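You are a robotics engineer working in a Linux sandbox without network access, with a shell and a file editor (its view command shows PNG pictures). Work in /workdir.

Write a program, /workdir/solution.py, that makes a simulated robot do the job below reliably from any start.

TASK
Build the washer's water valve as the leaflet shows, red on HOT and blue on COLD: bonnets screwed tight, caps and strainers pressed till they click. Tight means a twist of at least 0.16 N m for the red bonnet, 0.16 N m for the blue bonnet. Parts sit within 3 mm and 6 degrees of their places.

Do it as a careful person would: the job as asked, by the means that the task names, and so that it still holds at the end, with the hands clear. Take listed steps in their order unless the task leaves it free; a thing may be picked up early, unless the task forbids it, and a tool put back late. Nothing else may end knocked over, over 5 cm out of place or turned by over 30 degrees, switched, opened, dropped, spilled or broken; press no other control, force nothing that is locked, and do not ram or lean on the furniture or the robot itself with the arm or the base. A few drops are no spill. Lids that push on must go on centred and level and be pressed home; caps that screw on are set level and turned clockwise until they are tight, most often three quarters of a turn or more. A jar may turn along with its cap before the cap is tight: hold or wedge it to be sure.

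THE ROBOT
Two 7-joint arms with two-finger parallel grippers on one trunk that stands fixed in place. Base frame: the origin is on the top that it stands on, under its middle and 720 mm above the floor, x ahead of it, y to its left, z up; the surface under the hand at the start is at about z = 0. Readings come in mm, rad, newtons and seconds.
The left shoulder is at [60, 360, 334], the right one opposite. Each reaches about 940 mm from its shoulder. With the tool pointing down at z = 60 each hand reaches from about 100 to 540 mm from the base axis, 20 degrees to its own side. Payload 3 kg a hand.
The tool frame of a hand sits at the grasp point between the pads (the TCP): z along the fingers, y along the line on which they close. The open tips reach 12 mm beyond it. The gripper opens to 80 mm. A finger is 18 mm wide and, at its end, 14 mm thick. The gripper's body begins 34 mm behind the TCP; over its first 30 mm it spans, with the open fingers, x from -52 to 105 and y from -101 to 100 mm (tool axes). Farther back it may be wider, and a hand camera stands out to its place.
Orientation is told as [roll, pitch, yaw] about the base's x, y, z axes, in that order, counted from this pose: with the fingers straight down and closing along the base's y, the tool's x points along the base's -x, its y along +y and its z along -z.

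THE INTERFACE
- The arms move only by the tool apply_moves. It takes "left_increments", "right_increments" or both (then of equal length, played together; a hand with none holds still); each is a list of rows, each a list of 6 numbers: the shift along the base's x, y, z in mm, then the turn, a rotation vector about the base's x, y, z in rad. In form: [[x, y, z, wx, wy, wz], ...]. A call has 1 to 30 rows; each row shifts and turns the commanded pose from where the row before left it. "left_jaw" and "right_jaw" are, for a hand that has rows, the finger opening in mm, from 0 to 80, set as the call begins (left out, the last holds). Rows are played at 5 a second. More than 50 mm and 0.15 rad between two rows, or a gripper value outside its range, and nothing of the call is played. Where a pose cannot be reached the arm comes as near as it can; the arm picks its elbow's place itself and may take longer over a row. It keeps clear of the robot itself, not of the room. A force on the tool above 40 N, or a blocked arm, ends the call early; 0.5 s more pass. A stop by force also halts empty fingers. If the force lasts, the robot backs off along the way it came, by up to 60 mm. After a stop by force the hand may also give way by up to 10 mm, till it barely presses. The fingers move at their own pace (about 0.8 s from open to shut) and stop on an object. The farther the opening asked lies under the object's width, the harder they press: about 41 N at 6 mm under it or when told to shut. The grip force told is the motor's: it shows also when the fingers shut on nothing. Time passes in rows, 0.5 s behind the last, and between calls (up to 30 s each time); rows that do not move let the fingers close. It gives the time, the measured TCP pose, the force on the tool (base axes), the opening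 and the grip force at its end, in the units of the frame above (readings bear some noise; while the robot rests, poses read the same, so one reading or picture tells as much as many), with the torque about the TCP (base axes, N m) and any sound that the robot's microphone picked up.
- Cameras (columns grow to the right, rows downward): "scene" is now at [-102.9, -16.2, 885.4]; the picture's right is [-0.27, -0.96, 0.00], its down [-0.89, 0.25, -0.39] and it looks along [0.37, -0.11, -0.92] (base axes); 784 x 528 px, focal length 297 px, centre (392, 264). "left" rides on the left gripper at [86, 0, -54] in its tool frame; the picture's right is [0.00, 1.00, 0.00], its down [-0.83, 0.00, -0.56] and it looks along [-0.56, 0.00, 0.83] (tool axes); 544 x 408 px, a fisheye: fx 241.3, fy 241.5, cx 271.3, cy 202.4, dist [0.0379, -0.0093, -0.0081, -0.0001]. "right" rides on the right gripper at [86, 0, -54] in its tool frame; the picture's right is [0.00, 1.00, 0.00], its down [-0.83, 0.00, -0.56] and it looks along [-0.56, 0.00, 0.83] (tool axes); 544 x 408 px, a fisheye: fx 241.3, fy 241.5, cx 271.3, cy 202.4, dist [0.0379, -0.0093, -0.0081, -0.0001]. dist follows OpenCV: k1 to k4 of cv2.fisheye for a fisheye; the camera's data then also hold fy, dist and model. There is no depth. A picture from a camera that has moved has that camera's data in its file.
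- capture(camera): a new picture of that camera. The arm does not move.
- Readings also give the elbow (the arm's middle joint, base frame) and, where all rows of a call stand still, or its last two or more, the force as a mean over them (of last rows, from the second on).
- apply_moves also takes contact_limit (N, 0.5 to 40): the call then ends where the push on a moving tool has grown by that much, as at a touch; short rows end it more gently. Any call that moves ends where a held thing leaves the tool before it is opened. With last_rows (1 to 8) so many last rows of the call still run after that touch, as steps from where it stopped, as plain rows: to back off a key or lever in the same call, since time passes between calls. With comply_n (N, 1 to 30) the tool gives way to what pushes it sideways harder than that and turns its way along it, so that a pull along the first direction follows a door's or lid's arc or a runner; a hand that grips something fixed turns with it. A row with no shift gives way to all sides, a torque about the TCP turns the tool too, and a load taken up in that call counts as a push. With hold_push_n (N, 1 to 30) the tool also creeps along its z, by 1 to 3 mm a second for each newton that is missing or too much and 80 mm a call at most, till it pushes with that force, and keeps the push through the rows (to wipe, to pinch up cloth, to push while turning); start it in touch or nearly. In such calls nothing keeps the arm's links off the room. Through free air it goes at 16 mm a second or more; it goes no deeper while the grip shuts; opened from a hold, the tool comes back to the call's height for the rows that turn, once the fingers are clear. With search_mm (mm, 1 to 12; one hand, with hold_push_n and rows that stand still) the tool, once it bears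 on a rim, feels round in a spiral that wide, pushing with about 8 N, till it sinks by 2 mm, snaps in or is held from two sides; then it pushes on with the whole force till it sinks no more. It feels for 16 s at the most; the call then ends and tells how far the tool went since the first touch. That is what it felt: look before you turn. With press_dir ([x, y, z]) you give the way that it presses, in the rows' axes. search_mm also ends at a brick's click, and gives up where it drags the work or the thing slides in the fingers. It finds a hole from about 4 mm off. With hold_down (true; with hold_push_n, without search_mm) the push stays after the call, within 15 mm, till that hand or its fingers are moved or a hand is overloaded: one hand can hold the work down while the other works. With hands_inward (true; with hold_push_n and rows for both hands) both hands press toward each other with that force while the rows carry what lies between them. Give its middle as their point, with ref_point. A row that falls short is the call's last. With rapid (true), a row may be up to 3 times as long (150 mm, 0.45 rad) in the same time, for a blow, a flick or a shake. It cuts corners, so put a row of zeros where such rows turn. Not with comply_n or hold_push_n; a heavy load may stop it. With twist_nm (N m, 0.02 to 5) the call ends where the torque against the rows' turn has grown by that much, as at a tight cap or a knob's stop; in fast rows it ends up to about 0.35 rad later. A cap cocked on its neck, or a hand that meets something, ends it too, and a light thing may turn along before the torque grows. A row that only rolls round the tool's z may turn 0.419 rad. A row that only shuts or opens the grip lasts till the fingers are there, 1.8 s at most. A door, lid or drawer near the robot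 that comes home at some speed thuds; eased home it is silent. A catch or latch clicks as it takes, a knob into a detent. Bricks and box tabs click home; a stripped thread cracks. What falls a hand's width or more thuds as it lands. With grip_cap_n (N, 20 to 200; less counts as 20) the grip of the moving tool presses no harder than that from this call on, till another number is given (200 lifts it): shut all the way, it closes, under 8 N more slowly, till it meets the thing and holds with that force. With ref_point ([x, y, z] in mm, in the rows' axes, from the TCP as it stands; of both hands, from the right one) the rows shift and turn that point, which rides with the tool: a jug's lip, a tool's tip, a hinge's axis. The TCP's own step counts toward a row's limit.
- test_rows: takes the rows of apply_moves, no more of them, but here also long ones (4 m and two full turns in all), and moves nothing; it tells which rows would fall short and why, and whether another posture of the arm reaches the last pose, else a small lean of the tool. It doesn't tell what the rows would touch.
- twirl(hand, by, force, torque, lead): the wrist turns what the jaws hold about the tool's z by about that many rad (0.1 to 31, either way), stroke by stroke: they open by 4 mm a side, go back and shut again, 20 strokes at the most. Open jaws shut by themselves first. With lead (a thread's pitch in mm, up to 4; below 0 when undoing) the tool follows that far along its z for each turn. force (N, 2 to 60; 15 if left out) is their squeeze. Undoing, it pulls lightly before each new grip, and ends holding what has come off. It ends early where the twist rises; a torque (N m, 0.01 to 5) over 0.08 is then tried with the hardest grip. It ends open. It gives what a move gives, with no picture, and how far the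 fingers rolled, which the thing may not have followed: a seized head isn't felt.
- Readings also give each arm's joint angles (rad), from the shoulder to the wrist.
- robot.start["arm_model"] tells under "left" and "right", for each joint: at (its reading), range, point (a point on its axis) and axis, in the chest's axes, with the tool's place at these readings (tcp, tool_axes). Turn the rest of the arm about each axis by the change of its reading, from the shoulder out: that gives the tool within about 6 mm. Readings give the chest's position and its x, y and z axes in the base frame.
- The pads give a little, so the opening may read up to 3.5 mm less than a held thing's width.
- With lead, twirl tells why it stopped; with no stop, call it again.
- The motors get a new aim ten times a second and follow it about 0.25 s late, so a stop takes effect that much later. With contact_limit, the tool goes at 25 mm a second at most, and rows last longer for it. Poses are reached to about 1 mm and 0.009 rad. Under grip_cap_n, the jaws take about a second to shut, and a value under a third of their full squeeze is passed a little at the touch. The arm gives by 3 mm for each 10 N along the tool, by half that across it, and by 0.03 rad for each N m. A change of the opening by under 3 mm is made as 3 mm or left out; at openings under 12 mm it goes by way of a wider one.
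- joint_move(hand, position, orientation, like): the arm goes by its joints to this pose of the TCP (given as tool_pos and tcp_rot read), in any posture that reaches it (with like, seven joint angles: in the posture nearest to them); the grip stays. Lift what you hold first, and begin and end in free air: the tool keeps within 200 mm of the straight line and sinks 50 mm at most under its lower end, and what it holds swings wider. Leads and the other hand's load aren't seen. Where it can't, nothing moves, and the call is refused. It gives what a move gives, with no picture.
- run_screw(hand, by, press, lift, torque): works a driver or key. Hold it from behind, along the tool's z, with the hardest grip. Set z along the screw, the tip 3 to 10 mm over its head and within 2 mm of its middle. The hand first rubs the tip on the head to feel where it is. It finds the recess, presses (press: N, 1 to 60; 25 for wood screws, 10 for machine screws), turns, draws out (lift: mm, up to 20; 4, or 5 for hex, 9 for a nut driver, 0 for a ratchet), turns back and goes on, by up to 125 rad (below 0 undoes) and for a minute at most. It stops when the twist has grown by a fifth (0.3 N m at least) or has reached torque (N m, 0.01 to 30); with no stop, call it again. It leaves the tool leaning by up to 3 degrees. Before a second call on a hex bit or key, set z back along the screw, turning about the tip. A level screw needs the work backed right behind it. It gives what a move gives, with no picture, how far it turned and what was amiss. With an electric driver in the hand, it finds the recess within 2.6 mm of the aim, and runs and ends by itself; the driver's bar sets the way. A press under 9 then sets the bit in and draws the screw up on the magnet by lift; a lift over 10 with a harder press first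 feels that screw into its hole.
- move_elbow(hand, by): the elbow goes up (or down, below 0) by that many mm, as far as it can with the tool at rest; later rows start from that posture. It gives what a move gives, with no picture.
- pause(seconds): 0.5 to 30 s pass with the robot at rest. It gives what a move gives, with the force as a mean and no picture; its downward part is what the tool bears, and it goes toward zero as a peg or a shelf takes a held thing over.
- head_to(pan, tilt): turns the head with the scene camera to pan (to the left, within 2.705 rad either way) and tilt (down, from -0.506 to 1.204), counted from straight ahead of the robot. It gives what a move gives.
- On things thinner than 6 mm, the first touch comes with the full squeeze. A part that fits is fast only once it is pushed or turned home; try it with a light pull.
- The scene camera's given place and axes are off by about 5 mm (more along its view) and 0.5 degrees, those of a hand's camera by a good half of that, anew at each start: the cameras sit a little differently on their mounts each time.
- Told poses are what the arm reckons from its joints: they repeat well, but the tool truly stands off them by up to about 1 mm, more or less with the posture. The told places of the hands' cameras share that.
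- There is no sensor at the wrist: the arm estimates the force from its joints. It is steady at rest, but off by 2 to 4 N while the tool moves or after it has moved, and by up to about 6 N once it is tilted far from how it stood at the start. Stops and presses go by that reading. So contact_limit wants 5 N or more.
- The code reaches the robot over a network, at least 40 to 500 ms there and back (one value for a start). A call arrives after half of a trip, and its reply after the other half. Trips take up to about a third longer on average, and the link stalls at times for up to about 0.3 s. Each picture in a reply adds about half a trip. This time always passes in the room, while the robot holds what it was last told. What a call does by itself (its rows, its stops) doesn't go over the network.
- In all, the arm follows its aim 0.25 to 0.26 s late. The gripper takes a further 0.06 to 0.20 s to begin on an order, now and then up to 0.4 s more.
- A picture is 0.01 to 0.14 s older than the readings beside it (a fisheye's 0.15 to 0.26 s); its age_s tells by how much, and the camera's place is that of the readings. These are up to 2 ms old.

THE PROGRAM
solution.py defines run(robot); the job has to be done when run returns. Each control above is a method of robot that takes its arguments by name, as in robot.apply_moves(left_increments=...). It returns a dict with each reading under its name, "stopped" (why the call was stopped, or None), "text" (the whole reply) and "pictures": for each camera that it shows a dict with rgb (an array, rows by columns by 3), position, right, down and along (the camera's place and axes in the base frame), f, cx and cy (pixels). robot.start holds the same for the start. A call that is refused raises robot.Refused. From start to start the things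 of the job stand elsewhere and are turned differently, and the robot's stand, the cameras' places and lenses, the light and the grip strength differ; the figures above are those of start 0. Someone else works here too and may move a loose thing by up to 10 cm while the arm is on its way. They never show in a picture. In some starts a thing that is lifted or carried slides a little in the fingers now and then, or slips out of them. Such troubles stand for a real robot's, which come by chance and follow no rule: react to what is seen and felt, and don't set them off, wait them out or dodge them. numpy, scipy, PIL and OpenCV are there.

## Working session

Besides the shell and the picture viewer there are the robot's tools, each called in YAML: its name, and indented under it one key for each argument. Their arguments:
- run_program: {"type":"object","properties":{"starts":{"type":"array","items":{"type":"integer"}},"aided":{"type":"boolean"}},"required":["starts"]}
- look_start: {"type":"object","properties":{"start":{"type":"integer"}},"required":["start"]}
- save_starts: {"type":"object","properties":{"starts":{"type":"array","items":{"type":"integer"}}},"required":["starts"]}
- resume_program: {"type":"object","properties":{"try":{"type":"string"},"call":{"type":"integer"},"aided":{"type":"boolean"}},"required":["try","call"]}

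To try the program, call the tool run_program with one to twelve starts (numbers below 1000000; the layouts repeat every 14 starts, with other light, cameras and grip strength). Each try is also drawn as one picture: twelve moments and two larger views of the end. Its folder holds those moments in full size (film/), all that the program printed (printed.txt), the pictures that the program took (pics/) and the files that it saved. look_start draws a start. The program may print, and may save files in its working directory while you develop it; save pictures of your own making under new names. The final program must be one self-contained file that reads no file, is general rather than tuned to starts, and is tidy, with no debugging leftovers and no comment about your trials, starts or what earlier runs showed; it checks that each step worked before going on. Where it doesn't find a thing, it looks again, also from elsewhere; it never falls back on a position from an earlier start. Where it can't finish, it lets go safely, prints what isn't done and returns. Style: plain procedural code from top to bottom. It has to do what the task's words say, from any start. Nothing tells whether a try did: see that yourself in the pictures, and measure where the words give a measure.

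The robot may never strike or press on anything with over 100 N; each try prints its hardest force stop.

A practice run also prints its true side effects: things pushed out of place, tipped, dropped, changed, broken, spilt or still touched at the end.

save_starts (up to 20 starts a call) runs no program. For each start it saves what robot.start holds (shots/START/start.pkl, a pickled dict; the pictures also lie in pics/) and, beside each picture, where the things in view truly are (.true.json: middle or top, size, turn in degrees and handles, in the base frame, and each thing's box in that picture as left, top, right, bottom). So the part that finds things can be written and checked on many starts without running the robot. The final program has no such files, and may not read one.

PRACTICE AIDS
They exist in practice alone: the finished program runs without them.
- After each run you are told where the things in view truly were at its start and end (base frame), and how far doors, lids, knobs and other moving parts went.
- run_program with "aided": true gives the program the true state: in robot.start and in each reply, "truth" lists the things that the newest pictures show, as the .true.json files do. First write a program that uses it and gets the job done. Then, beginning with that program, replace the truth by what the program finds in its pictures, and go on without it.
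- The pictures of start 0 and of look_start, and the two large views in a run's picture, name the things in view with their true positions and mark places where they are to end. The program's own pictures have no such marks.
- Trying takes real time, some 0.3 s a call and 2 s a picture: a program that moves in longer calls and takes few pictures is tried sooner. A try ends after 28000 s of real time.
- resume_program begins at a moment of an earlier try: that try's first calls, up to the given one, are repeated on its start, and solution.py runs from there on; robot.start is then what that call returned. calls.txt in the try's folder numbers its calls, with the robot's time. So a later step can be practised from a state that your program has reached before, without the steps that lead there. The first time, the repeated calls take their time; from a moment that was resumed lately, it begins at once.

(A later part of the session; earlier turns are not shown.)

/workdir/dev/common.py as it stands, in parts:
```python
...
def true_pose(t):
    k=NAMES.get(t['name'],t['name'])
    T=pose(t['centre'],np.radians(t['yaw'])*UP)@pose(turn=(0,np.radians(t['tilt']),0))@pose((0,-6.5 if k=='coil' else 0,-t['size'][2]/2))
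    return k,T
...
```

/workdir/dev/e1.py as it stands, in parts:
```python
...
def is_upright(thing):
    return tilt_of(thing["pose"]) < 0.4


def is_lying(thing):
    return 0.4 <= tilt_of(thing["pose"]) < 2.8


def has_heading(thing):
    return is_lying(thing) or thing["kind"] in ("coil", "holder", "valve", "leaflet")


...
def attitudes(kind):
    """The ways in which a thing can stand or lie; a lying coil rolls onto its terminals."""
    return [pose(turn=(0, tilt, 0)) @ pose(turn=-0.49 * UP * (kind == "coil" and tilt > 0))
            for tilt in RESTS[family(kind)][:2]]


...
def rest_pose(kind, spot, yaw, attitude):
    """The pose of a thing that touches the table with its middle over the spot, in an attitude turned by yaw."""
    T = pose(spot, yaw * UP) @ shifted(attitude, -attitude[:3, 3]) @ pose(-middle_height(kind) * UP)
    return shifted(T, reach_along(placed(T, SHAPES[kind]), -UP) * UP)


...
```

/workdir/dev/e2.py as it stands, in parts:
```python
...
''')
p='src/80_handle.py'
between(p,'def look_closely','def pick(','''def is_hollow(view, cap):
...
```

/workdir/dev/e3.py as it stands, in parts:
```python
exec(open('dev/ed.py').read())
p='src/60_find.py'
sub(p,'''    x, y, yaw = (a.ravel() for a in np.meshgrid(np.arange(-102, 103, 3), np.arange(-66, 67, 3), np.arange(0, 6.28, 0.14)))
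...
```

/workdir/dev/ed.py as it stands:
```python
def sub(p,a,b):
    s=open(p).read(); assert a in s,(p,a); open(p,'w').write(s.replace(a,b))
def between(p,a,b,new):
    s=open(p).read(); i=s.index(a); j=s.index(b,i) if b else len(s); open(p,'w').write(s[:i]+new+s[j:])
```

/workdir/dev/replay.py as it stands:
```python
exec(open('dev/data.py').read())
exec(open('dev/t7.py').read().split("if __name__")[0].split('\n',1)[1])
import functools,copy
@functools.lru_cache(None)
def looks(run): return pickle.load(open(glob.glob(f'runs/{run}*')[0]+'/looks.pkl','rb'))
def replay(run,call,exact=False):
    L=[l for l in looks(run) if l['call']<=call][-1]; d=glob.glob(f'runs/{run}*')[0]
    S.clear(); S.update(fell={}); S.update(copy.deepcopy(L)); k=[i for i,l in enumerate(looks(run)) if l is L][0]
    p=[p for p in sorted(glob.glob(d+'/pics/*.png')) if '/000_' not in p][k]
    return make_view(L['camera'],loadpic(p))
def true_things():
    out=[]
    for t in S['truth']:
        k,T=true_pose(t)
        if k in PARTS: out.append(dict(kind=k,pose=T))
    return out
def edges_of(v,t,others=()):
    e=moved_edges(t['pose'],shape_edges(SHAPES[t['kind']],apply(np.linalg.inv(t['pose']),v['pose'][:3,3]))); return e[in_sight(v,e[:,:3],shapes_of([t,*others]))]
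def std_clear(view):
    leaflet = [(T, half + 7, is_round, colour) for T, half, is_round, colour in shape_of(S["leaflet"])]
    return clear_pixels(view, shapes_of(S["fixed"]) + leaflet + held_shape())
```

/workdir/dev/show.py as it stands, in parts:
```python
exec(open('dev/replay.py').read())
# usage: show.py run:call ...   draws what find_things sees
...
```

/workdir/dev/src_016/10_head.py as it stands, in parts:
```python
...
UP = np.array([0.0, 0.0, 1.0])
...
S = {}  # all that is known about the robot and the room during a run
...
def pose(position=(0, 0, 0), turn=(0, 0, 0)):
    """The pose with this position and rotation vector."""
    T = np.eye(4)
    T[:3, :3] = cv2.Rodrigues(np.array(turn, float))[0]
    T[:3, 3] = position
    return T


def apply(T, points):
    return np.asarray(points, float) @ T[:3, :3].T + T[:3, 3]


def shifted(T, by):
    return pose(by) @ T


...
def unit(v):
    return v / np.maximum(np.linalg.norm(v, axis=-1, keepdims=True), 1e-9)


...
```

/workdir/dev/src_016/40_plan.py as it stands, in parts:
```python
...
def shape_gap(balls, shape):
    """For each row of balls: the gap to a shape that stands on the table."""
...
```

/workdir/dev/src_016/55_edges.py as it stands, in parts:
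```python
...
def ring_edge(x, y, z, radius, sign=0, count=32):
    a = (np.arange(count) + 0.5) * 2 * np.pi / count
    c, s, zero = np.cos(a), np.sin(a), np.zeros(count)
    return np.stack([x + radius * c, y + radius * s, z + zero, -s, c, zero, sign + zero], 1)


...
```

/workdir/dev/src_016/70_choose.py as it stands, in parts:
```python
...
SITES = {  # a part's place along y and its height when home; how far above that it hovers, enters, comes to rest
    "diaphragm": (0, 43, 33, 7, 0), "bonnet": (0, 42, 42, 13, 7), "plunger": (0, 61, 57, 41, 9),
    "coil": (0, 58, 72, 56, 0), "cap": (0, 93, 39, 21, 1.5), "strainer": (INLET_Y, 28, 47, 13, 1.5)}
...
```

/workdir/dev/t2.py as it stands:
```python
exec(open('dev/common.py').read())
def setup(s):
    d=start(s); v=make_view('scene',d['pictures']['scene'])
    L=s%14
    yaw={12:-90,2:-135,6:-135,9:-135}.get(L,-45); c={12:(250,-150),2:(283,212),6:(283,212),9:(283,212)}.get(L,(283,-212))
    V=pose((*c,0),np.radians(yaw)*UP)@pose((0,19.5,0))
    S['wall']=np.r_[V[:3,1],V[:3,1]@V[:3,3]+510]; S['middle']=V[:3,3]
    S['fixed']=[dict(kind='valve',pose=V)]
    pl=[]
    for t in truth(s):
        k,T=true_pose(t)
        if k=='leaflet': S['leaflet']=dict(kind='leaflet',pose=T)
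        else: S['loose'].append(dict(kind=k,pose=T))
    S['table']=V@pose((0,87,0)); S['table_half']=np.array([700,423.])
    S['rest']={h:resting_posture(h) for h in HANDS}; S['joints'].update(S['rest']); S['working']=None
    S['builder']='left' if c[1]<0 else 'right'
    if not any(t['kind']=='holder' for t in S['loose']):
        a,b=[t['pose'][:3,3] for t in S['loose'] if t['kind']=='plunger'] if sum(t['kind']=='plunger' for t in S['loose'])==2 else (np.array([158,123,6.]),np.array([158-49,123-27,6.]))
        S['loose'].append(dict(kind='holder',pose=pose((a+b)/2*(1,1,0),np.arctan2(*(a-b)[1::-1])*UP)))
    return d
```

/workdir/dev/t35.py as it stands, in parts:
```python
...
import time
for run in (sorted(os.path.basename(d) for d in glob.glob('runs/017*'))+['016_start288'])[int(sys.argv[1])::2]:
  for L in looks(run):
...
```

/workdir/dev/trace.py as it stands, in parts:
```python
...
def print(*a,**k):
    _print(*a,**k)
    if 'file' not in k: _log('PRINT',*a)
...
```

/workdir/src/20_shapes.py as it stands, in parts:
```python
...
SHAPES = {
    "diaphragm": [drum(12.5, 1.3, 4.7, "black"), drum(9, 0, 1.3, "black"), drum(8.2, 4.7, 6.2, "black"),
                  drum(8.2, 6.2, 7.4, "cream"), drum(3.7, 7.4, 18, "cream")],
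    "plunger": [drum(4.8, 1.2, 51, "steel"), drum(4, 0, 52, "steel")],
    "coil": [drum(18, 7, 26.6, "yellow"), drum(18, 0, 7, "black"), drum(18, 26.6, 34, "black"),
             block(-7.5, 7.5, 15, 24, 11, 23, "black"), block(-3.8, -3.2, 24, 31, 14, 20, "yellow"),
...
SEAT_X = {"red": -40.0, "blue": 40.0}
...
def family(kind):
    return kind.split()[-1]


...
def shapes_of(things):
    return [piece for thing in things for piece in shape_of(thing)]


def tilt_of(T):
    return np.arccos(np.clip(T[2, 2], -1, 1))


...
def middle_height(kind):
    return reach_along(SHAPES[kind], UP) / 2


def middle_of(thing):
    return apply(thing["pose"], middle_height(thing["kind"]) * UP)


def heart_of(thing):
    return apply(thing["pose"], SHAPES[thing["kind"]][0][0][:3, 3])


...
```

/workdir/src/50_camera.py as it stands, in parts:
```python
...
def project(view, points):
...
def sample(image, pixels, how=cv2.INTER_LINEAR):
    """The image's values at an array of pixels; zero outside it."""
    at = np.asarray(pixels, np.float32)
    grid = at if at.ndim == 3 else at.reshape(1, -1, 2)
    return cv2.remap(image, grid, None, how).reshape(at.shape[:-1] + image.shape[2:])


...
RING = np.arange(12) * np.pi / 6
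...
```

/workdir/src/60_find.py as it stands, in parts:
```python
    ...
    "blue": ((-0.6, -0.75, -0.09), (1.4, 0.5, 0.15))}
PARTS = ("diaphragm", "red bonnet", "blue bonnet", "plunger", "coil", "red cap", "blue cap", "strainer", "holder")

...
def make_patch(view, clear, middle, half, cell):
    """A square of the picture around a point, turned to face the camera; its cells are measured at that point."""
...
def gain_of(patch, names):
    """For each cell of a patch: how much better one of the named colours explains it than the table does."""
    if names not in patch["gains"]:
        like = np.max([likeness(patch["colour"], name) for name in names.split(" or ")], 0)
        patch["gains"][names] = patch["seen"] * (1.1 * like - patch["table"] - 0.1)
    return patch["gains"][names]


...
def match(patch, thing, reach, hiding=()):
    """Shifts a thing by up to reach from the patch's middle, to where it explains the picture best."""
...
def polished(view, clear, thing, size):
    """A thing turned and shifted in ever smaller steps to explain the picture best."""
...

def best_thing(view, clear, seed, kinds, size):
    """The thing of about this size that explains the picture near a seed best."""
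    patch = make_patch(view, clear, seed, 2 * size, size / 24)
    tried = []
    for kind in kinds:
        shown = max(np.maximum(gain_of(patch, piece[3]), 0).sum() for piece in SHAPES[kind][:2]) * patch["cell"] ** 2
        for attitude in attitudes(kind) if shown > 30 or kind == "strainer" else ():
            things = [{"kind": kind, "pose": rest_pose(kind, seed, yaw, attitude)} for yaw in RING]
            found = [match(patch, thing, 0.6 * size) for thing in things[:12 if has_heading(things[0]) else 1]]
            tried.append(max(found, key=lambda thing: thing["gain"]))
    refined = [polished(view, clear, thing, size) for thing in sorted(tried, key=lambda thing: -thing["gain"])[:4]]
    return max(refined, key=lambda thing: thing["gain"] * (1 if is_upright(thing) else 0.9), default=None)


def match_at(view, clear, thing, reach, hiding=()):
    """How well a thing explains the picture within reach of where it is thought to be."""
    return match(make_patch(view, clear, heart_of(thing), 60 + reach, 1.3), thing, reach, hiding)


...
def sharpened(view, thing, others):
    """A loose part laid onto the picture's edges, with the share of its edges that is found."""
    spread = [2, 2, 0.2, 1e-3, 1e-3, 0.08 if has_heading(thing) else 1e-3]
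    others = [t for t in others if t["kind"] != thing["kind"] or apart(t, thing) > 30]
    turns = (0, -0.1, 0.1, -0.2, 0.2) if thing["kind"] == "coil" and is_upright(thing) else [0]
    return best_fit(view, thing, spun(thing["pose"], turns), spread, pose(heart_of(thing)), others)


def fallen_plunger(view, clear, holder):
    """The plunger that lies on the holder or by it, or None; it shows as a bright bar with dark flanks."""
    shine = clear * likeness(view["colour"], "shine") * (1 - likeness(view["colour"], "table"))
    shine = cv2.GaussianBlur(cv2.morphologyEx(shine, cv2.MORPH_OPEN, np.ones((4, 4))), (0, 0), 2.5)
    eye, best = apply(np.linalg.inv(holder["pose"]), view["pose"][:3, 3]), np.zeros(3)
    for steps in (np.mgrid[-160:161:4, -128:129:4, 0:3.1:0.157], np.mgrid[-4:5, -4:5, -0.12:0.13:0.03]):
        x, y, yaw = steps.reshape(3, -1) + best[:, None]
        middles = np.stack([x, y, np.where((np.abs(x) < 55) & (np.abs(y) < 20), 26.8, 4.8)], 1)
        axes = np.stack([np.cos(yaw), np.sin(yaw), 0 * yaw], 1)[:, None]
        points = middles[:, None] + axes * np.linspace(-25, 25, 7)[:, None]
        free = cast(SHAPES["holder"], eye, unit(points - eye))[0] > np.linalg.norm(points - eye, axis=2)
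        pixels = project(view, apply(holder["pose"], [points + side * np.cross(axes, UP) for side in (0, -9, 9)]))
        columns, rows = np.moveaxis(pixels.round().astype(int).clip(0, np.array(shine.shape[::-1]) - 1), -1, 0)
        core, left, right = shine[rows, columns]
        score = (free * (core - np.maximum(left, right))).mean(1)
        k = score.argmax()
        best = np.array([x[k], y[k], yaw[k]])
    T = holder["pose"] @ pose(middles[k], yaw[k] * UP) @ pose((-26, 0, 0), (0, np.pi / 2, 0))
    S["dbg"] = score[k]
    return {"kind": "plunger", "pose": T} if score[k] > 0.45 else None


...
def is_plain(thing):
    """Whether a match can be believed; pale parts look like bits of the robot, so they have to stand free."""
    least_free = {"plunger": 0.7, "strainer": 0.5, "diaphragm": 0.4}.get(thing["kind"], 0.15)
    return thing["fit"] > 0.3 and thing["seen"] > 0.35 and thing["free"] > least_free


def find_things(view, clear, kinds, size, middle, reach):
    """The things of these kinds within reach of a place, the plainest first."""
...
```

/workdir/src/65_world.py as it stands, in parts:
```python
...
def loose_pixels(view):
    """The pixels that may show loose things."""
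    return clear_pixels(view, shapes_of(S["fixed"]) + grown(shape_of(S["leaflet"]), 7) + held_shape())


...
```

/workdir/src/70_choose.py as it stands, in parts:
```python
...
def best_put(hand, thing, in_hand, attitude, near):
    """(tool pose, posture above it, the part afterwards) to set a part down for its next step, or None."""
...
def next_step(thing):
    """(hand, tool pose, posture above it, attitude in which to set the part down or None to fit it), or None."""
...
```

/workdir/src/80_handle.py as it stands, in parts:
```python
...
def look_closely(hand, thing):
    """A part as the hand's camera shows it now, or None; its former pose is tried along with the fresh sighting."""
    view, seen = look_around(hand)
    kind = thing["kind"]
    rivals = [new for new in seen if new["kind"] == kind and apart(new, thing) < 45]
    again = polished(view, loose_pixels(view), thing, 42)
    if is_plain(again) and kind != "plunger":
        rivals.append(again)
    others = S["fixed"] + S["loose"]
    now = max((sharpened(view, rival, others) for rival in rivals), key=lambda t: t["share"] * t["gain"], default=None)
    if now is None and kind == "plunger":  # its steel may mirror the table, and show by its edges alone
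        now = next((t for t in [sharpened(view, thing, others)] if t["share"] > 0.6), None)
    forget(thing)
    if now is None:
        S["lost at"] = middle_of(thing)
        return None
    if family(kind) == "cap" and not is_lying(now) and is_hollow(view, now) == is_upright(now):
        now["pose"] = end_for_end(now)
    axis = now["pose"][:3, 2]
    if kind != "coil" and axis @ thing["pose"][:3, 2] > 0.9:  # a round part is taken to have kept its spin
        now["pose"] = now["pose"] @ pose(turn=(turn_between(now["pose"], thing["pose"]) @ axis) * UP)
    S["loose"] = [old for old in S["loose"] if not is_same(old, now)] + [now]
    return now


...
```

View /workdir/a.png

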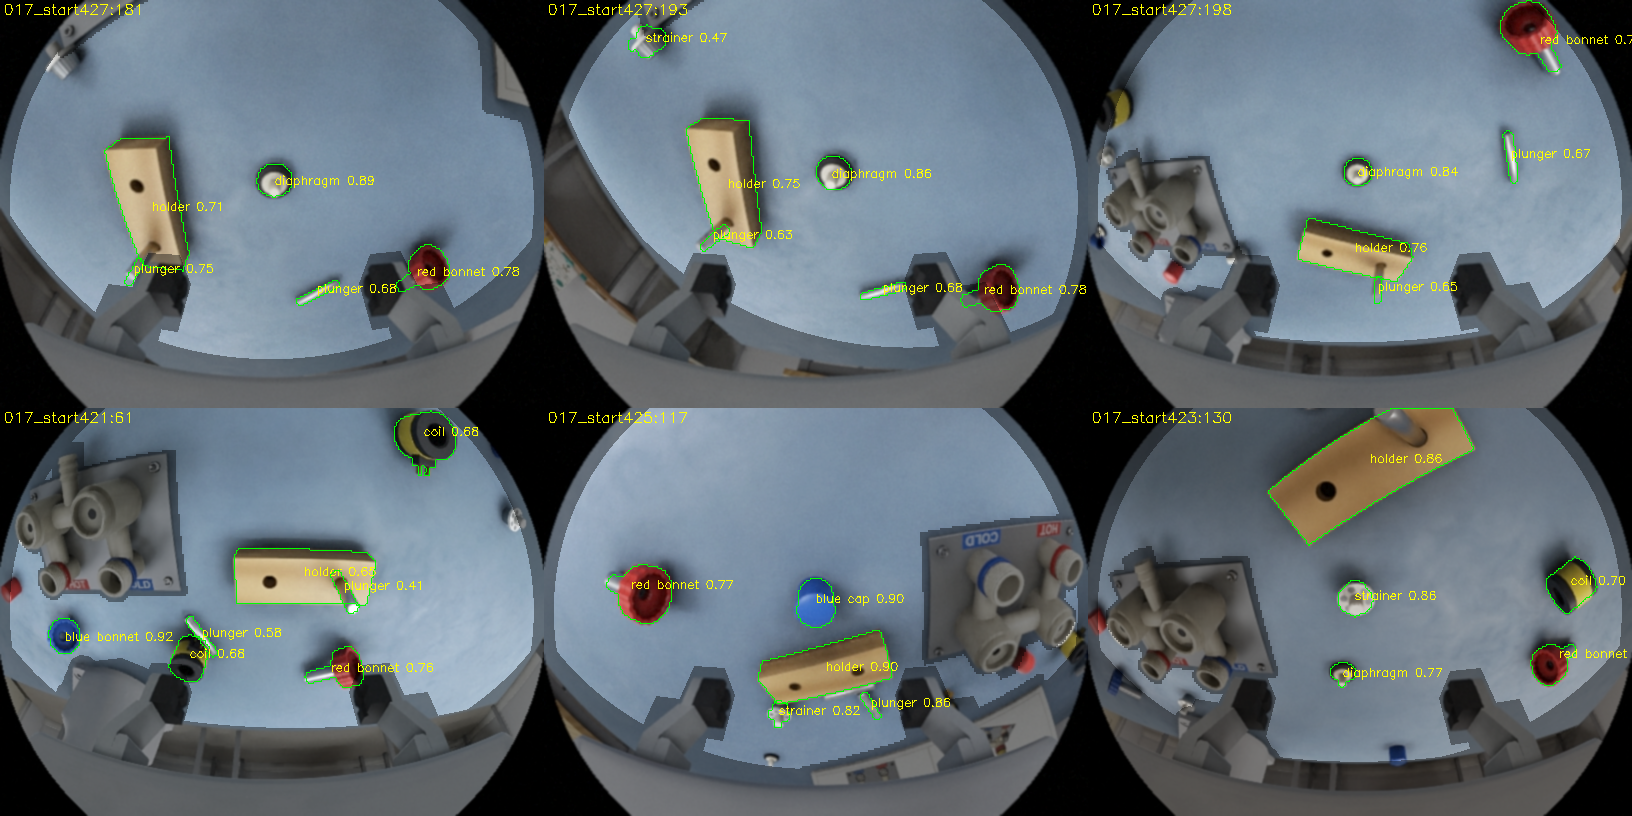

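```bash
cd /workdir; cat > dev/e7.py <<'EOF'
exec(open('dev/ed.py').read())
sub('src/60_find.py','''        score = (free * (core - np.maximum(left, right))).mean(1)
''','''        broadside = np.linalg.norm(np.cross(unit(points - eye), axes), axis=2)
        score = (free * broadside * (core - np.maximum(left, right))).mean(1)
''')
sub('src/60_find.py','''    S["dbg"] = score[k]
''','')
EOF
python dev/e7.py
cat > dev/t38.py <<'EOF'
exec(open('dev/replay.py').read())
# fallen caps, strainers, diaphragms, coils: detection when near the hand
for run in sorted(os.path.basename(d) for d in glob.glob('runs/017*'))[int(sys.argv[1])::2]:
  for L in looks(run):
    if L['camera']=='scene' or L['mount'].get('scene') is None or L['held']: continue
    tool=L['tool'][L['camera']]
    P=[t for t in L['truth'] if ('cap' in t['name'] or (t['tilt'] and ('strainer' in t['name'] or 'diaphragm' in t['name']))) and np.hypot(*(tool[:3,3]-t['centre'])[:2])<60]
    if not P: continue
    v=replay(run,L['call'])
    F=find_things(v,std_clear(v),PARTS,42,tool[:3,3],100)
    for t in P:
        c=[f for f in F if np.linalg.norm((middle_of(f)-t['centre'])[:2])<25]
        if not c: print(run[-3:],L['call'],t['name'],t['tilt'],'MISS'); continue
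        g=sharpened(v,c[0],S['fixed']); ax=g['pose'][:3,2]; s=''
        if family(g['kind'])=='cap' and not is_lying(g):
            top = middle_of(g) + middle_height(g["kind"]) * UP
            bore, rim = (sample(v["colour"][..., 0], project(v, ring_edge(*top, r)[:, :3])).mean() for r in (4, 10.4)); s=f'bore-rim {bore-rim:.2f}'
        print(run[-3:],L['call'],t['name'],t['tilt'],'|',g['kind'],f"{np.degrees(tilt_of(g['pose'])):.0f} d",(middle_of(g)-t['centre']).round(1),f"dy {(np.degrees(np.arctan2(ax[1],ax[0]))-t['yaw'])%180-90 if is_lying(g) else 0:.0f} f{g['fit']:.2f} s{g['share']:.2f}",s)
EOF
export OMP_NUM_THREADS=1 OPENBLAS_NUM_THREADS=1; python dev/t38.py 0 > /tmp/o0 2>&1 & python dev/t38.py 1 > /tmp/o1 2>&1; wait; cat /tmp/o0 /tmp/o1 | awk '{print}' | grep -v ' 0 | .*cap 0' ; cat /tmp/o0 /tmp/o1 | grep ' 0 | .*cap 0' | awk '{print $NF}' | sort -n | tr '\n' ' '
```

```text
420 182 inlet strainer 73 | strainer 0 d [-1.2 -0.3  2. ] dy 0 f0.75 s0.66 
420 194 black diaphragm 127 | diaphragm 126 d [ 1.  -0.   0.3] dy -7 f0.90 s0.74 
420 194 inlet strainer 73 | strainer 0 d [-0.5 -0.9  2. ] dy 0 f0.81 s0.65 
420 197 black diaphragm 127 | diaphragm 126 d [1.3 0.2 0.3] dy -3 f0.91 s0.79 
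420 197 inlet strainer 73 | strainer 73 d [ 1.8 -0.4  0.2] dy 64 f0.82 s0.89 
420 213 black diaphragm 127 | diaphragm 126 d [4.6 3.8 0.3] dy -44 f0.95 s0.61 
420 217 black diaphragm 127 | diaphragm 126 d [1.1 0.3 0.3] dy 66 f0.91 s0.86 
422 186 black diaphragm 127 | diaphragm 126 d [0.8 0.3 0.3] dy 14 f0.96 s0.90 
422 190 black diaphragm 127 | diaphragm 126 d [ 0.  -0.   0.3] dy 29 f0.96 s0.85 
422 206 black diaphragm 127 | diaphragm 126 d [-5.9 -3.4  0.3] dy -26 f0.94 s0.72 
422 209 black diaphragm 127 | diaphragm 126 d [ 0.5 -0.4  0.3] dy 42 f0.97 s0.82 
425 111 red coil cap 89 | red cap 90 d [-0.9 -0.1 -0.3] dy -0 f0.90 s0.89 
425 114 red coil cap 89 | red cap 90 d [-0.5 -0.1 -0.3] dy 1 f0.90 s0.83 
425 177 inlet strainer 124 MISS
427 152 inlet strainer 73 MISS
427 155 inlet strainer 73 | strainer 0 d [-1.7  1.   2. ] dy 0 f0.57 s0.47 
427 171 inlet strainer 73 | strainer 73 d [ 0.5 -0.7  0.2] dy 6 f0.75 s0.82 
427 174 inlet strainer 73 | strainer 0 d [-0.8  1.7  2. ] dy 0 f0.79 s0.47 
427 207 blue coil cap 90 MISS
427 219 blue coil cap 90 | blue cap 0 d [ 4.4  1.9 -0. ] dy 0 f0.82 s0.72 bore-rim 0.10
430 129 blue coil cap 88 | blue cap 0 d [-4.2  1.7 -0. ] dy 0 f0.80 s0.67 bore-rim -0.07
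430 196 black diaphragm 127 | diaphragm 126 d [ 1.7 -0.2  0.3] dy 20 f0.85 s0.71 
421 177 black diaphragm 127 | diaphragm 126 d [ 0.9 -1.6  0.3] dy -3 f0.97 s0.72 
421 180 black diaphragm 127 | diaphragm 126 d [ 0.3 -0.3  0.3] dy 17 f0.94 s0.81 
421 195 black diaphragm 127 | diaphragm 126 d [ 0.4 -0.4  0.3] dy 19 f0.86 s0.70 
421 199 black diaphragm 127 | diaphragm 126 d [0.9 0.3 0.3] dy 17 f0.85 s0.84 
423 127 red coil cap 88 | red cap 90 d [ 0.6 -0.4 -0.3] dy -5 f0.94 s0.84 
423 142 inlet strainer 73 | strainer 0 d [0.3 0.6 2. ] dy 0 f0.47 s0.37 
423 145 inlet strainer 73 | strainer 73 d [ 0.7 -0.3  0.2] dy 19 f0.77 s0.80 
423 162 black diaphragm 127 | diaphragm 126 d [1.2 1.  0.3] dy -32 f0.96 s0.85 
423 166 black diaphragm 127 | diaphragm 126 d [0.1 0.3 0.3] dy -48 f0.93 s0.90 
423 182 black diaphragm 180 | diaphragm 126 d [ 0.5 -3.3 -0.7] dy -60 f0.94 s0.44 
426 188 black diaphragm 127 | diaphragm 126 d [0.6 0.7 0.3] dy 31 f0.86 s0.76 
426 191 black diaphragm 127 | diaphragm 126 d [ 0.8 -1.2  0.3] dy 37 f0.84 s0.80 
426 206 black diaphragm 127 | diaphragm 126 d [ 0.6 -1.   0.3] dy -14 f0.90 s0.81 
426 209 black diaphragm 127 | diaphragm 126 d [ 0.2 -1.5  0.3] dy -12 f0.89 s0.71 
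429 149 blue coil cap 180 | blue cap 0 d [-0.9  1.1  0. ] dy 0 f0.79 s0.59 bore-rim -1.88
429 152 blue coil cap 180 | blue cap 0 d [0.5 0.1 0.1] dy 0 f0.79 s0.65 bore-rim -1.34
429 188 black diaphragm 127 | diaphragm 126 d [-0.8  0.1  0.3] dy -46 f0.91 s0.85 
429 191 black diaphragm 127 | diaphragm 126 d [-0.8  0.3  0.3] dy -43 f0.88 s0.81 
432 151 black diaphragm 127 | diaphragm 126 d [ 1.2 -1.6  0.3] dy -15 f0.89 s0.71 
432 154 black diaphragm 127 | diaphragm 126 d [ 0.6 -0.9  0.3] dy -11 f0.93 s0.84 
432 172 black diaphragm 127 | diaphragm 126 d [-1.6 -2.   0.4] dy -25 f0.96 s0.56 
432 175 black diaphragm 127 | diaphragm 126 d [ 0.1 -0.6  0.3] dy 1 f0.88 s0.81 
-0.10 -0.09 -0.08 -0.08 -0.07 -0.05 -0.03 0.00 0.02 0.03 0.03 0.06 0.10 0.18 0.24 0.26 
```

```bash
cd /workdir; cat > dev/e7.py <<'EOF'
exec(open('dev/ed.py').read())
sub('src/60_find.py','''    return max(refined, key=lambda thing: thing["gain"] * (1 if is_upright(thing) else 0.9), default=None)
''','''    return max(refined, default=None,
               key=lambda thing: thing["gain"] * (1 if is_upright(thing) or thing["kind"] in S["fell"] else 0.9))
''')
sub('dev/t38.py',"    v=replay(run,L['call'])\n","    v=replay(run,L['call']); S['fell']={k:np.zeros(3) for k in ('strainer','red cap','blue cap','diaphragm')}\n")
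sub('dev/t38.py',"(t['tilt'] and ('strainer' in t['name'] or 'diaphragm' in t['name']))","'strainer' in t['name'] or (not t['tilt'] and 'diaphragm' in t['name'])")
sub('dev/t38.py',"<60]","<(110 if t['tilt'] else 30)]")
EOF
python dev/e7.py
export OMP_NUM_THREADS=1 OPENBLAS_NUM_THREADS=1; python dev/t38.py 0 > /tmp/o0 2>&1 & python dev/t38.py 1 > /tmp/o1 2>&1; wait; cat /tmp/o0 /tmp/o1 | grep -v ' 0 | [a-z ]* 0 d' ; cat /tmp/o0 /tmp/o1 | grep -c ' 0 | [a-z ]* 0 d'
```

```text
420 121 red coil cap 0 | red cap 90 d [ 1.1 -0.6 -0.3] dy 49 f0.88 s0.66 
420 176 inlet strainer 73 | strainer 73 d [1.9 0.2 0.3] dy 66 f0.85 s0.87 
420 179 inlet strainer 73 | strainer 73 d [ 1.8 -0.   0.2] dy 67 f0.86 s0.74 
420 182 inlet strainer 73 | strainer 73 d [ 1.3 -0.3  0.2] dy 49 f0.86 s0.68 
420 194 inlet strainer 73 | strainer 73 d [1.5 0.1 0.2] dy 67 f0.83 s0.85 
420 197 inlet strainer 73 | strainer 73 d [ 1.8 -0.4  0.2] dy 64 f0.82 s0.89 
422 97 red coil cap 0 | red cap 90 d [-0.3 -1.1 -0.4] dy 38 f0.87 s0.63 
422 116 blue coil cap 0 | blue cap 90 d [-0.3 -0.7 -0.3] dy -5 f0.92 s0.61 
422 128 blue coil cap 180 | blue cap 0 d [1.4 1.1 0.1] dy 0 f0.79 s0.70 bore-rim -1.81
422 131 blue coil cap 180 | blue cap 90 d [ 1.5 -0.2 -0.3] dy 62 f0.90 s0.89 
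422 167 inlet strainer 73 | strainer 0 d [0.  2.3 2. ] dy 0 f0.53 s0.35 
422 170 inlet strainer 73 | strainer 0 d [ 0.1 -0.1  2. ] dy 0 f0.57 s0.33 
425 99 red coil cap 0 | red cap 90 d [ 0.1 -1.7 -0.4] dy -1 f0.88 s0.67 
425 111 red coil cap 89 | red cap 90 d [-0.9 -0.1 -0.3] dy -0 f0.90 s0.89 
425 114 red coil cap 89 | red cap 90 d [-0.5 -0.1 -0.3] dy 1 f0.90 s0.83 
425 117 blue coil cap 0 | blue cap 90 d [-1.1 -0.4 -0.3] dy 21 f0.89 s0.70 
425 177 inlet strainer 124 | strainer 73 d [ 0.7 -0.8  0.2] dy -51 f0.67 s0.67 
427 122 blue coil cap 0 | blue cap 90 d [ 1.1  0.4 -0.3] dy -18 f0.93 s0.61 
427 152 inlet strainer 73 | strainer 73 d [0.4 3.  0.2] dy -28 f0.47 s0.47 
427 155 inlet strainer 73 | strainer 73 d [-1.9 -2.7  0.2] dy -76 f0.68 s0.43 
427 171 inlet strainer 73 | strainer 73 d [ 0.5 -0.7  0.2] dy 6 f0.75 s0.82 
427 174 inlet strainer 73 | strainer 73 d [1.2 0.8 0.2] dy 10 f0.70 s0.68 
427 207 blue coil cap 90 | blue cap 90 d [ 1.   0.3 -0.3] dy 1 f0.87 s0.92 
427 219 blue coil cap 90 | blue cap 90 d [ 0.7  0.8 -0.3] dy 1 f0.87 s0.92 
430 117 blue coil cap 0 | blue cap 90 d [-0.4  0.9 -0.3] dy -54 f0.94 s0.78 
430 129 blue coil cap 88 | blue cap 90 d [-1.1  0.4 -0.3] dy -2 f0.93 s0.61 
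430 184 blue coil cap 88 | blue cap 90 d [ 0.3 -0.3 -0.3] dy -2 f0.96 s0.82 
430 196 blue coil cap 88 | blue cap 90 d [ 0.4  0.2 -0.3] dy 4 f0.92 s0.70 
421 89 red coil cap 0 | red cap 90 d [-0.4  0.1 -0.4] dy 81 f0.90 s0.50 
421 107 blue coil cap 0 | blue cap 90 d [ 0.3  1.2 -0.4] dy -54 f0.89 s0.54 
423 115 red coil cap 0 | red cap 90 d [ 2.2  0.2 -0.3] dy 41 f0.89 s0.65 
423 127 red coil cap 88 | red cap 90 d [ 0.6 -0.4 -0.3] dy -5 f0.94 s0.84 
423 142 inlet strainer 73 | strainer 73 d [-0.4 -1.   0.2] dy 22 f0.52 s0.54 
423 145 inlet strainer 73 | strainer 73 d [ 0.7 -0.3  0.2] dy 19 f0.77 s0.80 
423 170 inlet strainer 73 | strainer 73 d [ 1.4 -0.4  0.3] dy 20 f0.76 s0.69 
423 182 inlet strainer 73 | strainer 73 d [1.2 0.6 0.3] dy 22 f0.78 s0.84 
426 114 red coil cap 0 | red cap 90 d [-0.4  0.4 -0.3] dy 39 f0.90 s0.60 
426 126 red coil cap 180 | red cap 0 d [ 1.1 -2.5  0. ] dy 0 f0.80 s0.92 bore-rim -1.00
426 129 red coil cap 180 | red cap 90 d [ 0.7 -0.8 -0.3] dy 52 f0.75 s0.64 
426 136 blue coil cap 0 | blue cap 90 d [-0.4 -1.4 -0.3] dy 54 f0.92 s0.65 
426 148 blue coil cap 0 | blue cap 90 d [ 0.1 -1.5 -0.3] dy 62 f0.90 s0.62 
426 194 red coil cap 180 | red cap 0 d [0.5 1.2 0. ] dy 0 f0.69 s0.66 bore-rim -2.11
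426 206 red coil cap 180 | red cap 90 d [ 1.1  1.  -0.3] dy -45 f0.67 s0.81 
426 209 red coil cap 180 | red cap 0 d [0.8 0.6 0. ] dy 0 f0.74 s0.67 bore-rim -1.61
429 131 red coil cap 89 | red cap 90 d [-0.4 -1.9 -0.3] dy 1 f0.87 s0.91 
429 134 red coil cap 89 | red cap 90 d [-1.1 -1.6 -0.3] dy 1 f0.88 s0.60 
429 137 blue coil cap 0 | blue cap 90 d [-1.2 -0.2 -0.3] dy 28 f0.93 s0.50 
429 149 blue coil cap 180 | blue cap 90 d [-1.8  0.9 -0.3] dy -21 f0.76 s0.67 
429 152 blue coil cap 180 | blue cap 90 d [-0.   0.5 -0.3] dy -18 f0.73 s0.28 
429 170 inlet strainer 73 | strainer 73 d [-1.8 -1.2  0.2] dy -30 f0.67 s0.68 
429 173 inlet strainer 73 | strainer 73 d [-1.  -0.3  0.2] dy -74 f0.79 s0.67 
432 74 red coil cap 0 | red cap 90 d [ 1.  -1.2 -0.3] dy 79 f0.89 s0.61 
432 112 inlet strainer 73 | strainer 73 d [ 1.3 -1.6  0.2] dy 48 f0.89 s0.79 
432 117 inlet strainer 73 | strainer 73 d [ 0.6 -0.5  0.2] dy 67 f0.82 s0.73 
54
```

```bash
cd /workdir; cat > dev/e7.py <<'EOF'
exec(open('dev/ed.py').read())
between('src/60_find.py','def best_thing(','def match_at(','''def guesses(view, clear, seed, kinds, size):
    """The few things of about this size, standing or lying, that explain the picture near a seed best."""
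    patch = make_patch(view, clear, seed, 2 * size, size / 24)
    tried = []
    for kind in kinds:
        shown = max(np.maximum(gain_of(patch, piece[3]), 0).sum() for piece in SHAPES[kind][:2]) * patch["cell"] ** 2
        for attitude in attitudes(kind) if shown > 30 or kind == "strainer" else ():
            things = [{"kind": kind, "pose": rest_pose(kind, seed, yaw, attitude)} for yaw in RING]
            found = [match(patch, thing, 0.6 * size) for thing in things[:12 if has_heading(things[0]) else 1]]
            tried.append(max(found, key=lambda thing: thing["gain"]))
    return [polished(view, clear, thing, size) for thing in sorted(tried, key=lambda thing: -thing["gain"])[:4]]


def best_thing(view, clear, seed, kinds, size):
    return max(guesses(view, clear, seed, kinds, size), default=None,
               key=lambda thing: thing["gain"] * (1 if is_upright(thing) else 0.9))


''')
sub('src/80_handle.py','''    again = polished(view, loose_pixels(view), thing, 42)
    if is_plain(again) and kind != "plunger":
        rivals.append(again)
''','''    if kind != "plunger":
        clear = loose_pixels(view)
        more = guesses(view, clear, heart_of(thing), [kind], 42) if kind in S["fell"] else []
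        rivals += [new for new in more + [polished(view, clear, thing, 42)] if is_plain(new)]
''')
EOF
python dev/e7.py
cat > dev/t38.py <<'EOF'
exec(open('dev/replay.py').read())
for run in sorted(os.path.basename(d) for d in glob.glob('runs/017*'))[int(sys.argv[1])::2]:
  for L in looks(run):
    if L['camera']=='scene' or L['mount'].get('scene') is None or L['held']: continue
    tool=L['tool'][L['camera']]
    P=[t for t in L['truth'] if ('cap' in t['name'] or 'strainer' in t['name'] or 'diaphragm' in t['name']) and np.hypot(*(tool[:3,3]-t['centre'])[:2])<40]
    if not P: continue
    v=replay(run,L['call']); clear=std_clear(v)
    for t in P:
        k,T=true_pose(t)
        G=[sharpened(v,g,S['fixed']) for g in guesses(v,clear,np.array(t['centre'],float),[k],42) if is_plain(g)]
        if not G: print(run[-3:],L['call'],t['name'],t['tilt'],'MISS'); continue
        sc=np.array([g['share']*g['gain'] for g in G]); g=G[sc.argmax()]
        ok=is_lying(g)==(30<t['tilt']<160)
        print('ok' if ok else 'BAD',run[-3:],L['call'],t['name'],t['tilt'],'|',*[f"t{np.degrees(tilt_of(g['pose'])):.0f} s{g['share']:.2f} g{g['gain']/G[0]['gain']:.2f};" for g in G])
EOF
export OMP_NUM_THREADS=1 OPENBLAS_NUM_THREADS=1; python dev/t38.py 0 > /tmp/o0 2>&1 & python dev/t38.py 1 > /tmp/o1 2>&1; wait; cat /tmp/o0 /tmp/o1 | grep -v '^ok' ; cat /tmp/o0 /tmp/o1 | grep -c '^ok';  cat /tmp/o0 /tmp/o1 | grep '^ok.*cap' | head -40
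```

```text
BAD 423 182 black diaphragm 180 | t126 s0.44 g1.00; t0 s0.24 g0.49;
106
ok 420 121 red coil cap 0 | t90 s0.58 g1.00; t0 s0.86 g0.96;
ok 422 97 red coil cap 0 | t90 s0.70 g1.00; t0 s0.96 g0.97;
ok 422 116 blue coil cap 0 | t90 s0.57 g1.00; t0 s0.79 g0.95;
ok 425 99 red coil cap 0 | t0 s0.93 g1.00; t90 s0.65 g1.04;
ok 425 111 red coil cap 89 | t90 s0.88 g1.00; t0 s0.62 g0.89;
ok 425 114 red coil cap 89 | t90 s0.90 g1.00; t0 s0.47 g0.85;
ok 425 117 blue coil cap 0 | t90 s0.76 g1.00; t0 s0.86 g0.93;
ok 427 122 blue coil cap 0 | t0 s0.80 g1.00; t90 s0.66 g1.04;
ok 427 207 blue coil cap 90 | t90 s0.96 g1.00; t0 s0.63 g0.89;
ok 430 117 blue coil cap 0 | t90 s0.72 g1.00; t0 s0.78 g0.94;
ok 430 129 blue coil cap 88 | t90 s0.77 g1.00; t0 s0.64 g0.95;
ok 421 89 red coil cap 0 | t0 s0.82 g1.00; t90 s0.61 g1.03;
ok 421 107 blue coil cap 0 | t0 s0.84 g1.00; t90 s0.56 g1.06;
ok 423 115 red coil cap 0 | t0 s0.87 g1.00; t90 s0.67 g1.03;
ok 423 127 red coil cap 88 | t90 s0.88 g1.00; t0 s0.56 g0.86;
ok 426 114 red coil cap 0 | t0 s0.87 g1.00; t90 s0.79 g1.01;
ok 426 136 blue coil cap 0 | t90 s0.70 g1.00; t0 s0.82 g0.94;
ok 426 148 blue coil cap 0 | t90 s0.56 g1.00; t0 s0.93 g0.96;
ok 429 119 red coil cap 0 | t0 s0.76 g1.00; t90 s0.72 g1.04;
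ok 429 137 blue coil cap 0 | t90 s0.48 g1.00; t0 s0.80 g0.96;
ok 432 74 red coil cap 0 | t0 s0.91 g1.00; t90 s0.68 g1.01;
```

```bash
cd /workdir; cat dev/t4.py dev/data.py
```

```text
exec(open('dev/t2.py').read())
def plan_all(only=None):
    t0=time.time(); out=[]
    for kind,colour in STEPS:
        S['home']=dict(kind=kind,pose=S['fixed'][0]['pose']@site_of(kind,colour)); S['can fit']={}
        c=[t for t in S['loose'] if t['kind']==kind]
        if not c or (only and family(kind) not in only): out.append('?'); S['fixed'].append(S['home']); S['loose']=[x for x in S['loose'] if x not in c[:1]] if False else [x for x in S['loose'] if not(c and x is c[0])]; continue
        t=c[0]; o=kind[:5]+':'
        for n in range(5):
            t1=time.time()
            st=next_step(t)
            if not st: o+=f"!!!!!!!{middle_of(t)[:2].round()} tilt {tilt_of(t):.1f}"; break
            hand,tool,q,tilt=st
            o+=f"{'B' if hand==S['builder'] else 'h'}{np.degrees(np.arcsin(tool[2,0])):.0f}"+('p' if abs(tool[2,1])>.1 else '')
            if tilt is None: break
            tool2,q2,P=best_put(hand,t,np.linalg.inv(tool)@t['pose'],tilt,q)
            o+=f">{np.degrees(np.arcsin(tool2[2,0])):.0f}[{time.time()-t1:.0f}s] "; t['pose']=P
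        S['loose']=[x for x in S['loose'] if x is not t]; out.append(o); S['fixed'].append(S['home'])
    return '; '.join(out)+f' {time.time()-t0:.0f}s'
if __name__=='__main__':
  for s in map(int,sys.argv[1:]):
    setup(s); print(s,plan_all(),flush=True)
exec(open('dev/common.py').read())
def things_of(s):
    out=[]
    for t in truth(s):
        k,T=true_pose(t)
        if k!='leaflet': out.append(dict(kind=k,pose=T))
    return out
def leaflet_of(s):
    return [true_pose(t)[1] for t in truth(s) if t['name']=='leaflet'][0]
def valve_of(s):
    L=s%14
    yaw={12:-90,2:-135,6:-135,9:-135}.get(L,-45); c={12:(250,-150),2:(283,212),6:(283,212),9:(283,212)}.get(L,(283,-212))
    return pose((*c,0),np.radians(yaw)*UP)@pose((0,19.5,0))
def run_view(path,jaw=80):
    """a wrist picture of an old run; the joints are made up"""
    pic=loadpic(path); hand=path.split('_')[-1][:-4]
    C=camera_pose(pic); R=np.array([[0,1,0],[-0.83,0,-0.56],[-0.56,0,0.83]]).T
    M=np.eye(4); M[:3,:3]=Rotation.from_matrix(R).as_matrix(); M[:3,3]=(86,0,-54)
    T=C@np.linalg.inv(M); q=postures(hand,T)
    S['tool'][hand]=T; S['joints'][hand]=q[np.argmin(np.abs(q[:,2]))]; S['jaw'][hand]=jaw
    o=other(hand); S['joints'][o]=np.array([-1.5,-1.2,0,2.8,0,1.5,0.]); 
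    return make_view(hand,pic)
```

```bash
cd /workdir; cat dev/t2.py | head -30; cat > dev/t39.py <<'EOF'
exec(open('dev/t2.py').read())
STEPS=[(f"{c} {p}" if p in ("bonnet","cap") else p,c) for p in ("diaphragm","bonnet","plunger","coil","cap","strainer") for c in SEAT_X]
def plan_all(fall,rng):
    t0=time.time(); out=[]; S['fell']={}
    for kind,colour in STEPS:
        y,z=SITES[family(kind)][:2]
        S['home']=dict(kind=kind,pose=S['fixed'][0]['pose']@pose((SEAT_X[colour],y,z))); S['can fit']={}
        c=[t for t in S['loose'] if t['kind']==kind]
        t=c[0]; o=kind[:6]+':'
        if family(kind) in fall or not fall:
          if fall:
            p=middle_of(t)*(1,1,0); a=rng.uniform(0,6.3); att=attitudes(kind)[1]
            if kind=='plunger':
                H=[x for x in S['loose'] if x['kind']=='holder'][0]
                for _ in range(200):
                    a=rng.uniform(0,6.3); on=rng.random()<0.3
                    q=apply(H['pose'],(rng.uniform(-30,30),rng.uniform(-10,10),0)) if on else p+np.r_[rng.normal(0,35,2),0]
                    T=shifted(rest_pose(kind,q,a,att),22*on*UP)
                    if shape_gap(np.c_[apply(T,[(0,0,z) for z in range(4,52,4)]),np.full(12,4)][None],shapes_of([x for x in S['loose']+S['fixed'] if x is not t]))>0: break
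                o+='(on)'*on; t['pose']=T
            else:
                if 'cap' in kind and colour=='blue': att=pose(turn=(0,np.pi,0))
                t['pose']=rest_pose(kind,p+10*np.array([np.cos(a),np.sin(a),0]),a,att)
          for n in range(5):
            t1=time.time()
            st=next_step(t)
            if not st: o+=f"!!!!!!!{middle_of(t)[:2].round()} tilt {tilt_of(t['pose']):.1f}"; break
            hand,tool,q,att=st
            o+=f"{'B' if hand==S['builder'] else 'h'}{np.degrees(np.arcsin(tool[2,0])):.0f}"
            if att is None: break
            tool2,q2,P=best_put(hand,t,np.linalg.inv(tool)@t['pose'],att,q)
            o+=f">{np.degrees(np.arcsin(tool2[2,0])):.0f}/t{np.degrees(tilt_of(att)):.0f}"+f"[{time.time()-t1:.0f}s]"*(time.time()-t1>8)+" "; t['pose']=P['pose']
          out.append(o)
        S['loose']=[x for x in S['loose'] if x is not t]; S['fixed'].append(S['home'])
    return '; '.join(out)+f' {time.time()-t0:.0f}s'
if __name__=='__main__':
  for s in map(int,sys.argv[2:]):
    setup(s); print(s,plan_all([f for f in sys.argv[1].split(',') if f!='-'],np.random.default_rng(s)),flush=True)
EOF
export OMP_NUM_THREADS=1 OPENBLAS_NUM_THREADS=1; K=diaphragm,plunger,coil,cap,strainer; timeout 560 python dev/t39.py $K 0 1 2 3 4 5 6 > /tmp/o0 2>&1 & timeout 560 python dev/t39.py $K 7 8 9 10 11 12 13 > /tmp/o1 2>&1; wait; cat /tmp/o0 /tmp/o1
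```

```text
exec(open('dev/common.py').read())
def setup(s):
    d=start(s); v=make_view('scene',d['pictures']['scene'])
    L=s%14
    yaw={12:-90,2:-135,6:-135,9:-135}.get(L,-45); c={12:(250,-150),2:(283,212),6:(283,212),9:(283,212)}.get(L,(283,-212))
    V=pose((*c,0),np.radians(yaw)*UP)@pose((0,19.5,0))
    S['wall']=np.r_[V[:3,1],V[:3,1]@V[:3,3]+510]; S['middle']=V[:3,3]
    S['fixed']=[dict(kind='valve',pose=V)]
    pl=[]
    for t in truth(s):
        k,T=true_pose(t)
        if k=='leaflet': S['leaflet']=dict(kind='leaflet',pose=T)
        else: S['loose'].append(dict(kind=k,pose=T))
    S['table']=V@pose((0,87,0)); S['table_half']=np.array([700,423.])
    S['rest']={h:resting_posture(h) for h in HANDS}; S['joints'].update(S['rest']); S['working']=None
    S['builder']='left' if c[1]<0 else 'right'
    if not any(t['kind']=='holder' for t in S['loose']):
        a,b=[t['pose'][:3,3] for t in S['loose'] if t['kind']=='plunger'] if sum(t['kind']=='plunger' for t in S['loose'])==2 else (np.array([158,123,6.]),np.array([158-49,123-27,6.]))
        S['loose'].append(dict(kind='holder',pose=pose((a+b)/2*(1,1,0),np.arctan2(*(a-b)[1::-1])*UP)))
    return d
0 diaphr:B40>-29/t57 B-0; diaphr:h-23>52/t52[19s] B-0; plunge:B14>14/t90 B46; plunge:(on)h46; coil:!!!!!!![ 75. 109.] tilt 1.6; coil:B40>-40/t10 B0; red ca:B14>14/t90[17s] B-23>57/t10[16s] B0; blue c:B-23>52/t106[11s] B-23>57/t10[19s] B-0; strain:B-23>52/t2 B-0; strain:h40>-34/t2 B-0 97s
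1 diaphr:B-23>52/t52[8s] B0; diaphr:!!!!!!![ 575. -239.] tilt 2.2; plunge:(on)B-14>-14/t90 B46; plunge:(on)h46; coil:h46>-40/t4 B-0; coil:h-23>63/t4 B0; red ca:B-26>-26/t90 B-23>57/t10[18s] B-0; blue c:h-23>52/t106 B-23>57/t10[19s] B0; strain:B-23>52/t2[10s] B0; strain:h-23>52/t2 B-0 82s
Traceback (most recent call last):
  File "/workdir/dev/t39.py", line 38, in <module>
    setup(s); print(s,plan_all([f for f in sys.argv[1].split(',') if f!='-'],np.random.default_rng(s)),flush=True)
                      ~~~~~~~~^^^^^^^^^^^^^^^^^^^^^^^^^^^^^^^^^^^^^^^^^^^^^^^^^^^^^^^^^^^^^^^^^^^^^^^^
  File "/workdir/dev/t39.py", line 9, in plan_all
    t=c[0]; o=kind[:6]+':'
      ~^^^
IndexError: list index out of range
7 diaphr:!!!!!!![  89. -114.] tilt 2.2; diaphr:h-23>52/t52[8s] B-0; plunge:(on)B46; plunge:h46; coil:h-0>-0/t90 B40>-40/t10 B-0; coil:B14>14/t90 B40>-40/t10 B-0; red ca:!!!!!!![ 168. -271.] tilt 1.6; blue c:B-23>52/t106[12s] B-23>57/t10[14s] B0; strain:B-23>52/t2 B0; strain:B-0>-0/t73 B-23>52/t2 B0 61s
8 diaphr:h40>-29/t57 B-0; diaphr:B-23>52/t52 B-0; plunge:(on)B-0>-0/t90 B46; plunge:(on)B-0>-0/t90 B46; coil:B-0>-0/t90[9s] B40>-40/t10 B0; coil:B37>37/t90[8s] B-23>63/t4 B0; red ca:B-0>-0/t90 B-23>57/t10[19s] B-0; blue c:B-23>52/t106[13s] B40>-34/t16 B0; strain:B40>-34/t2 B0; strain:h-0>-0/t73 B-23>52/t2 B-0 91s
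9 diaphr:h-0>-0/t126 h-23>52/t52[13s] h-0; diaphr:h-0>-0/t126[10s] B40>-29/t57 B0; plunge:(on)B-0>-0/t90[11s] B46; plunge:B26>26/t90[27s] B46; coil:!!!!!!![199. 293.] tilt 1.6; coil:B26>26/t90 B-23>63/t4[12s] B0; red ca:h-23>57/t10[10s] B0; blue c:B-23>52/t106[9s] B-23>57/t10 B-0; strain:h40>-34/t2 B0; strain:!!!!!!![ 347. -104.] tilt 1.3 107s
10 diaphr:B-23>52/t52 B-0; diaphr:h14>14/t126 h-23>52/t52[10s] h-0; plunge:h-0>-0/t90[8s] h46; plunge:h46; coil:B-0>-0/t90 B-23>63/t4 B0; coil:h-23>63/t4 B-0; red ca:B-23>57/t10[10s] B-0; blue c:B-23>52/t106[10s] B-23>57/t10[15s] B-0; strain:B14>14/t73 B-23>52/t2 B-0; strain:!!!!!!![ 167. -230.] tilt 1.3 85s
Traceback (most recent call last):
  File "/workdir/dev/t39.py", line 38, in <module>
    setup(s); print(s,plan_all([f for f in sys.argv[1].split(',') if f!='-'],np.random.default_rng(s)),flush=True)
                      ~~~~~~~~^^^^^^^^^^^^^^^^^^^^^^^^^^^^^^^^^^^^^^^^^^^^^^^^^^^^^^^^^^^^^^^^^^^^^^^^
  File "/workdir/dev/t39.py", line 9, in plan_all
    t=c[0]; o=kind[:6]+':'
      ~^^^
IndexError: list index out of range
```

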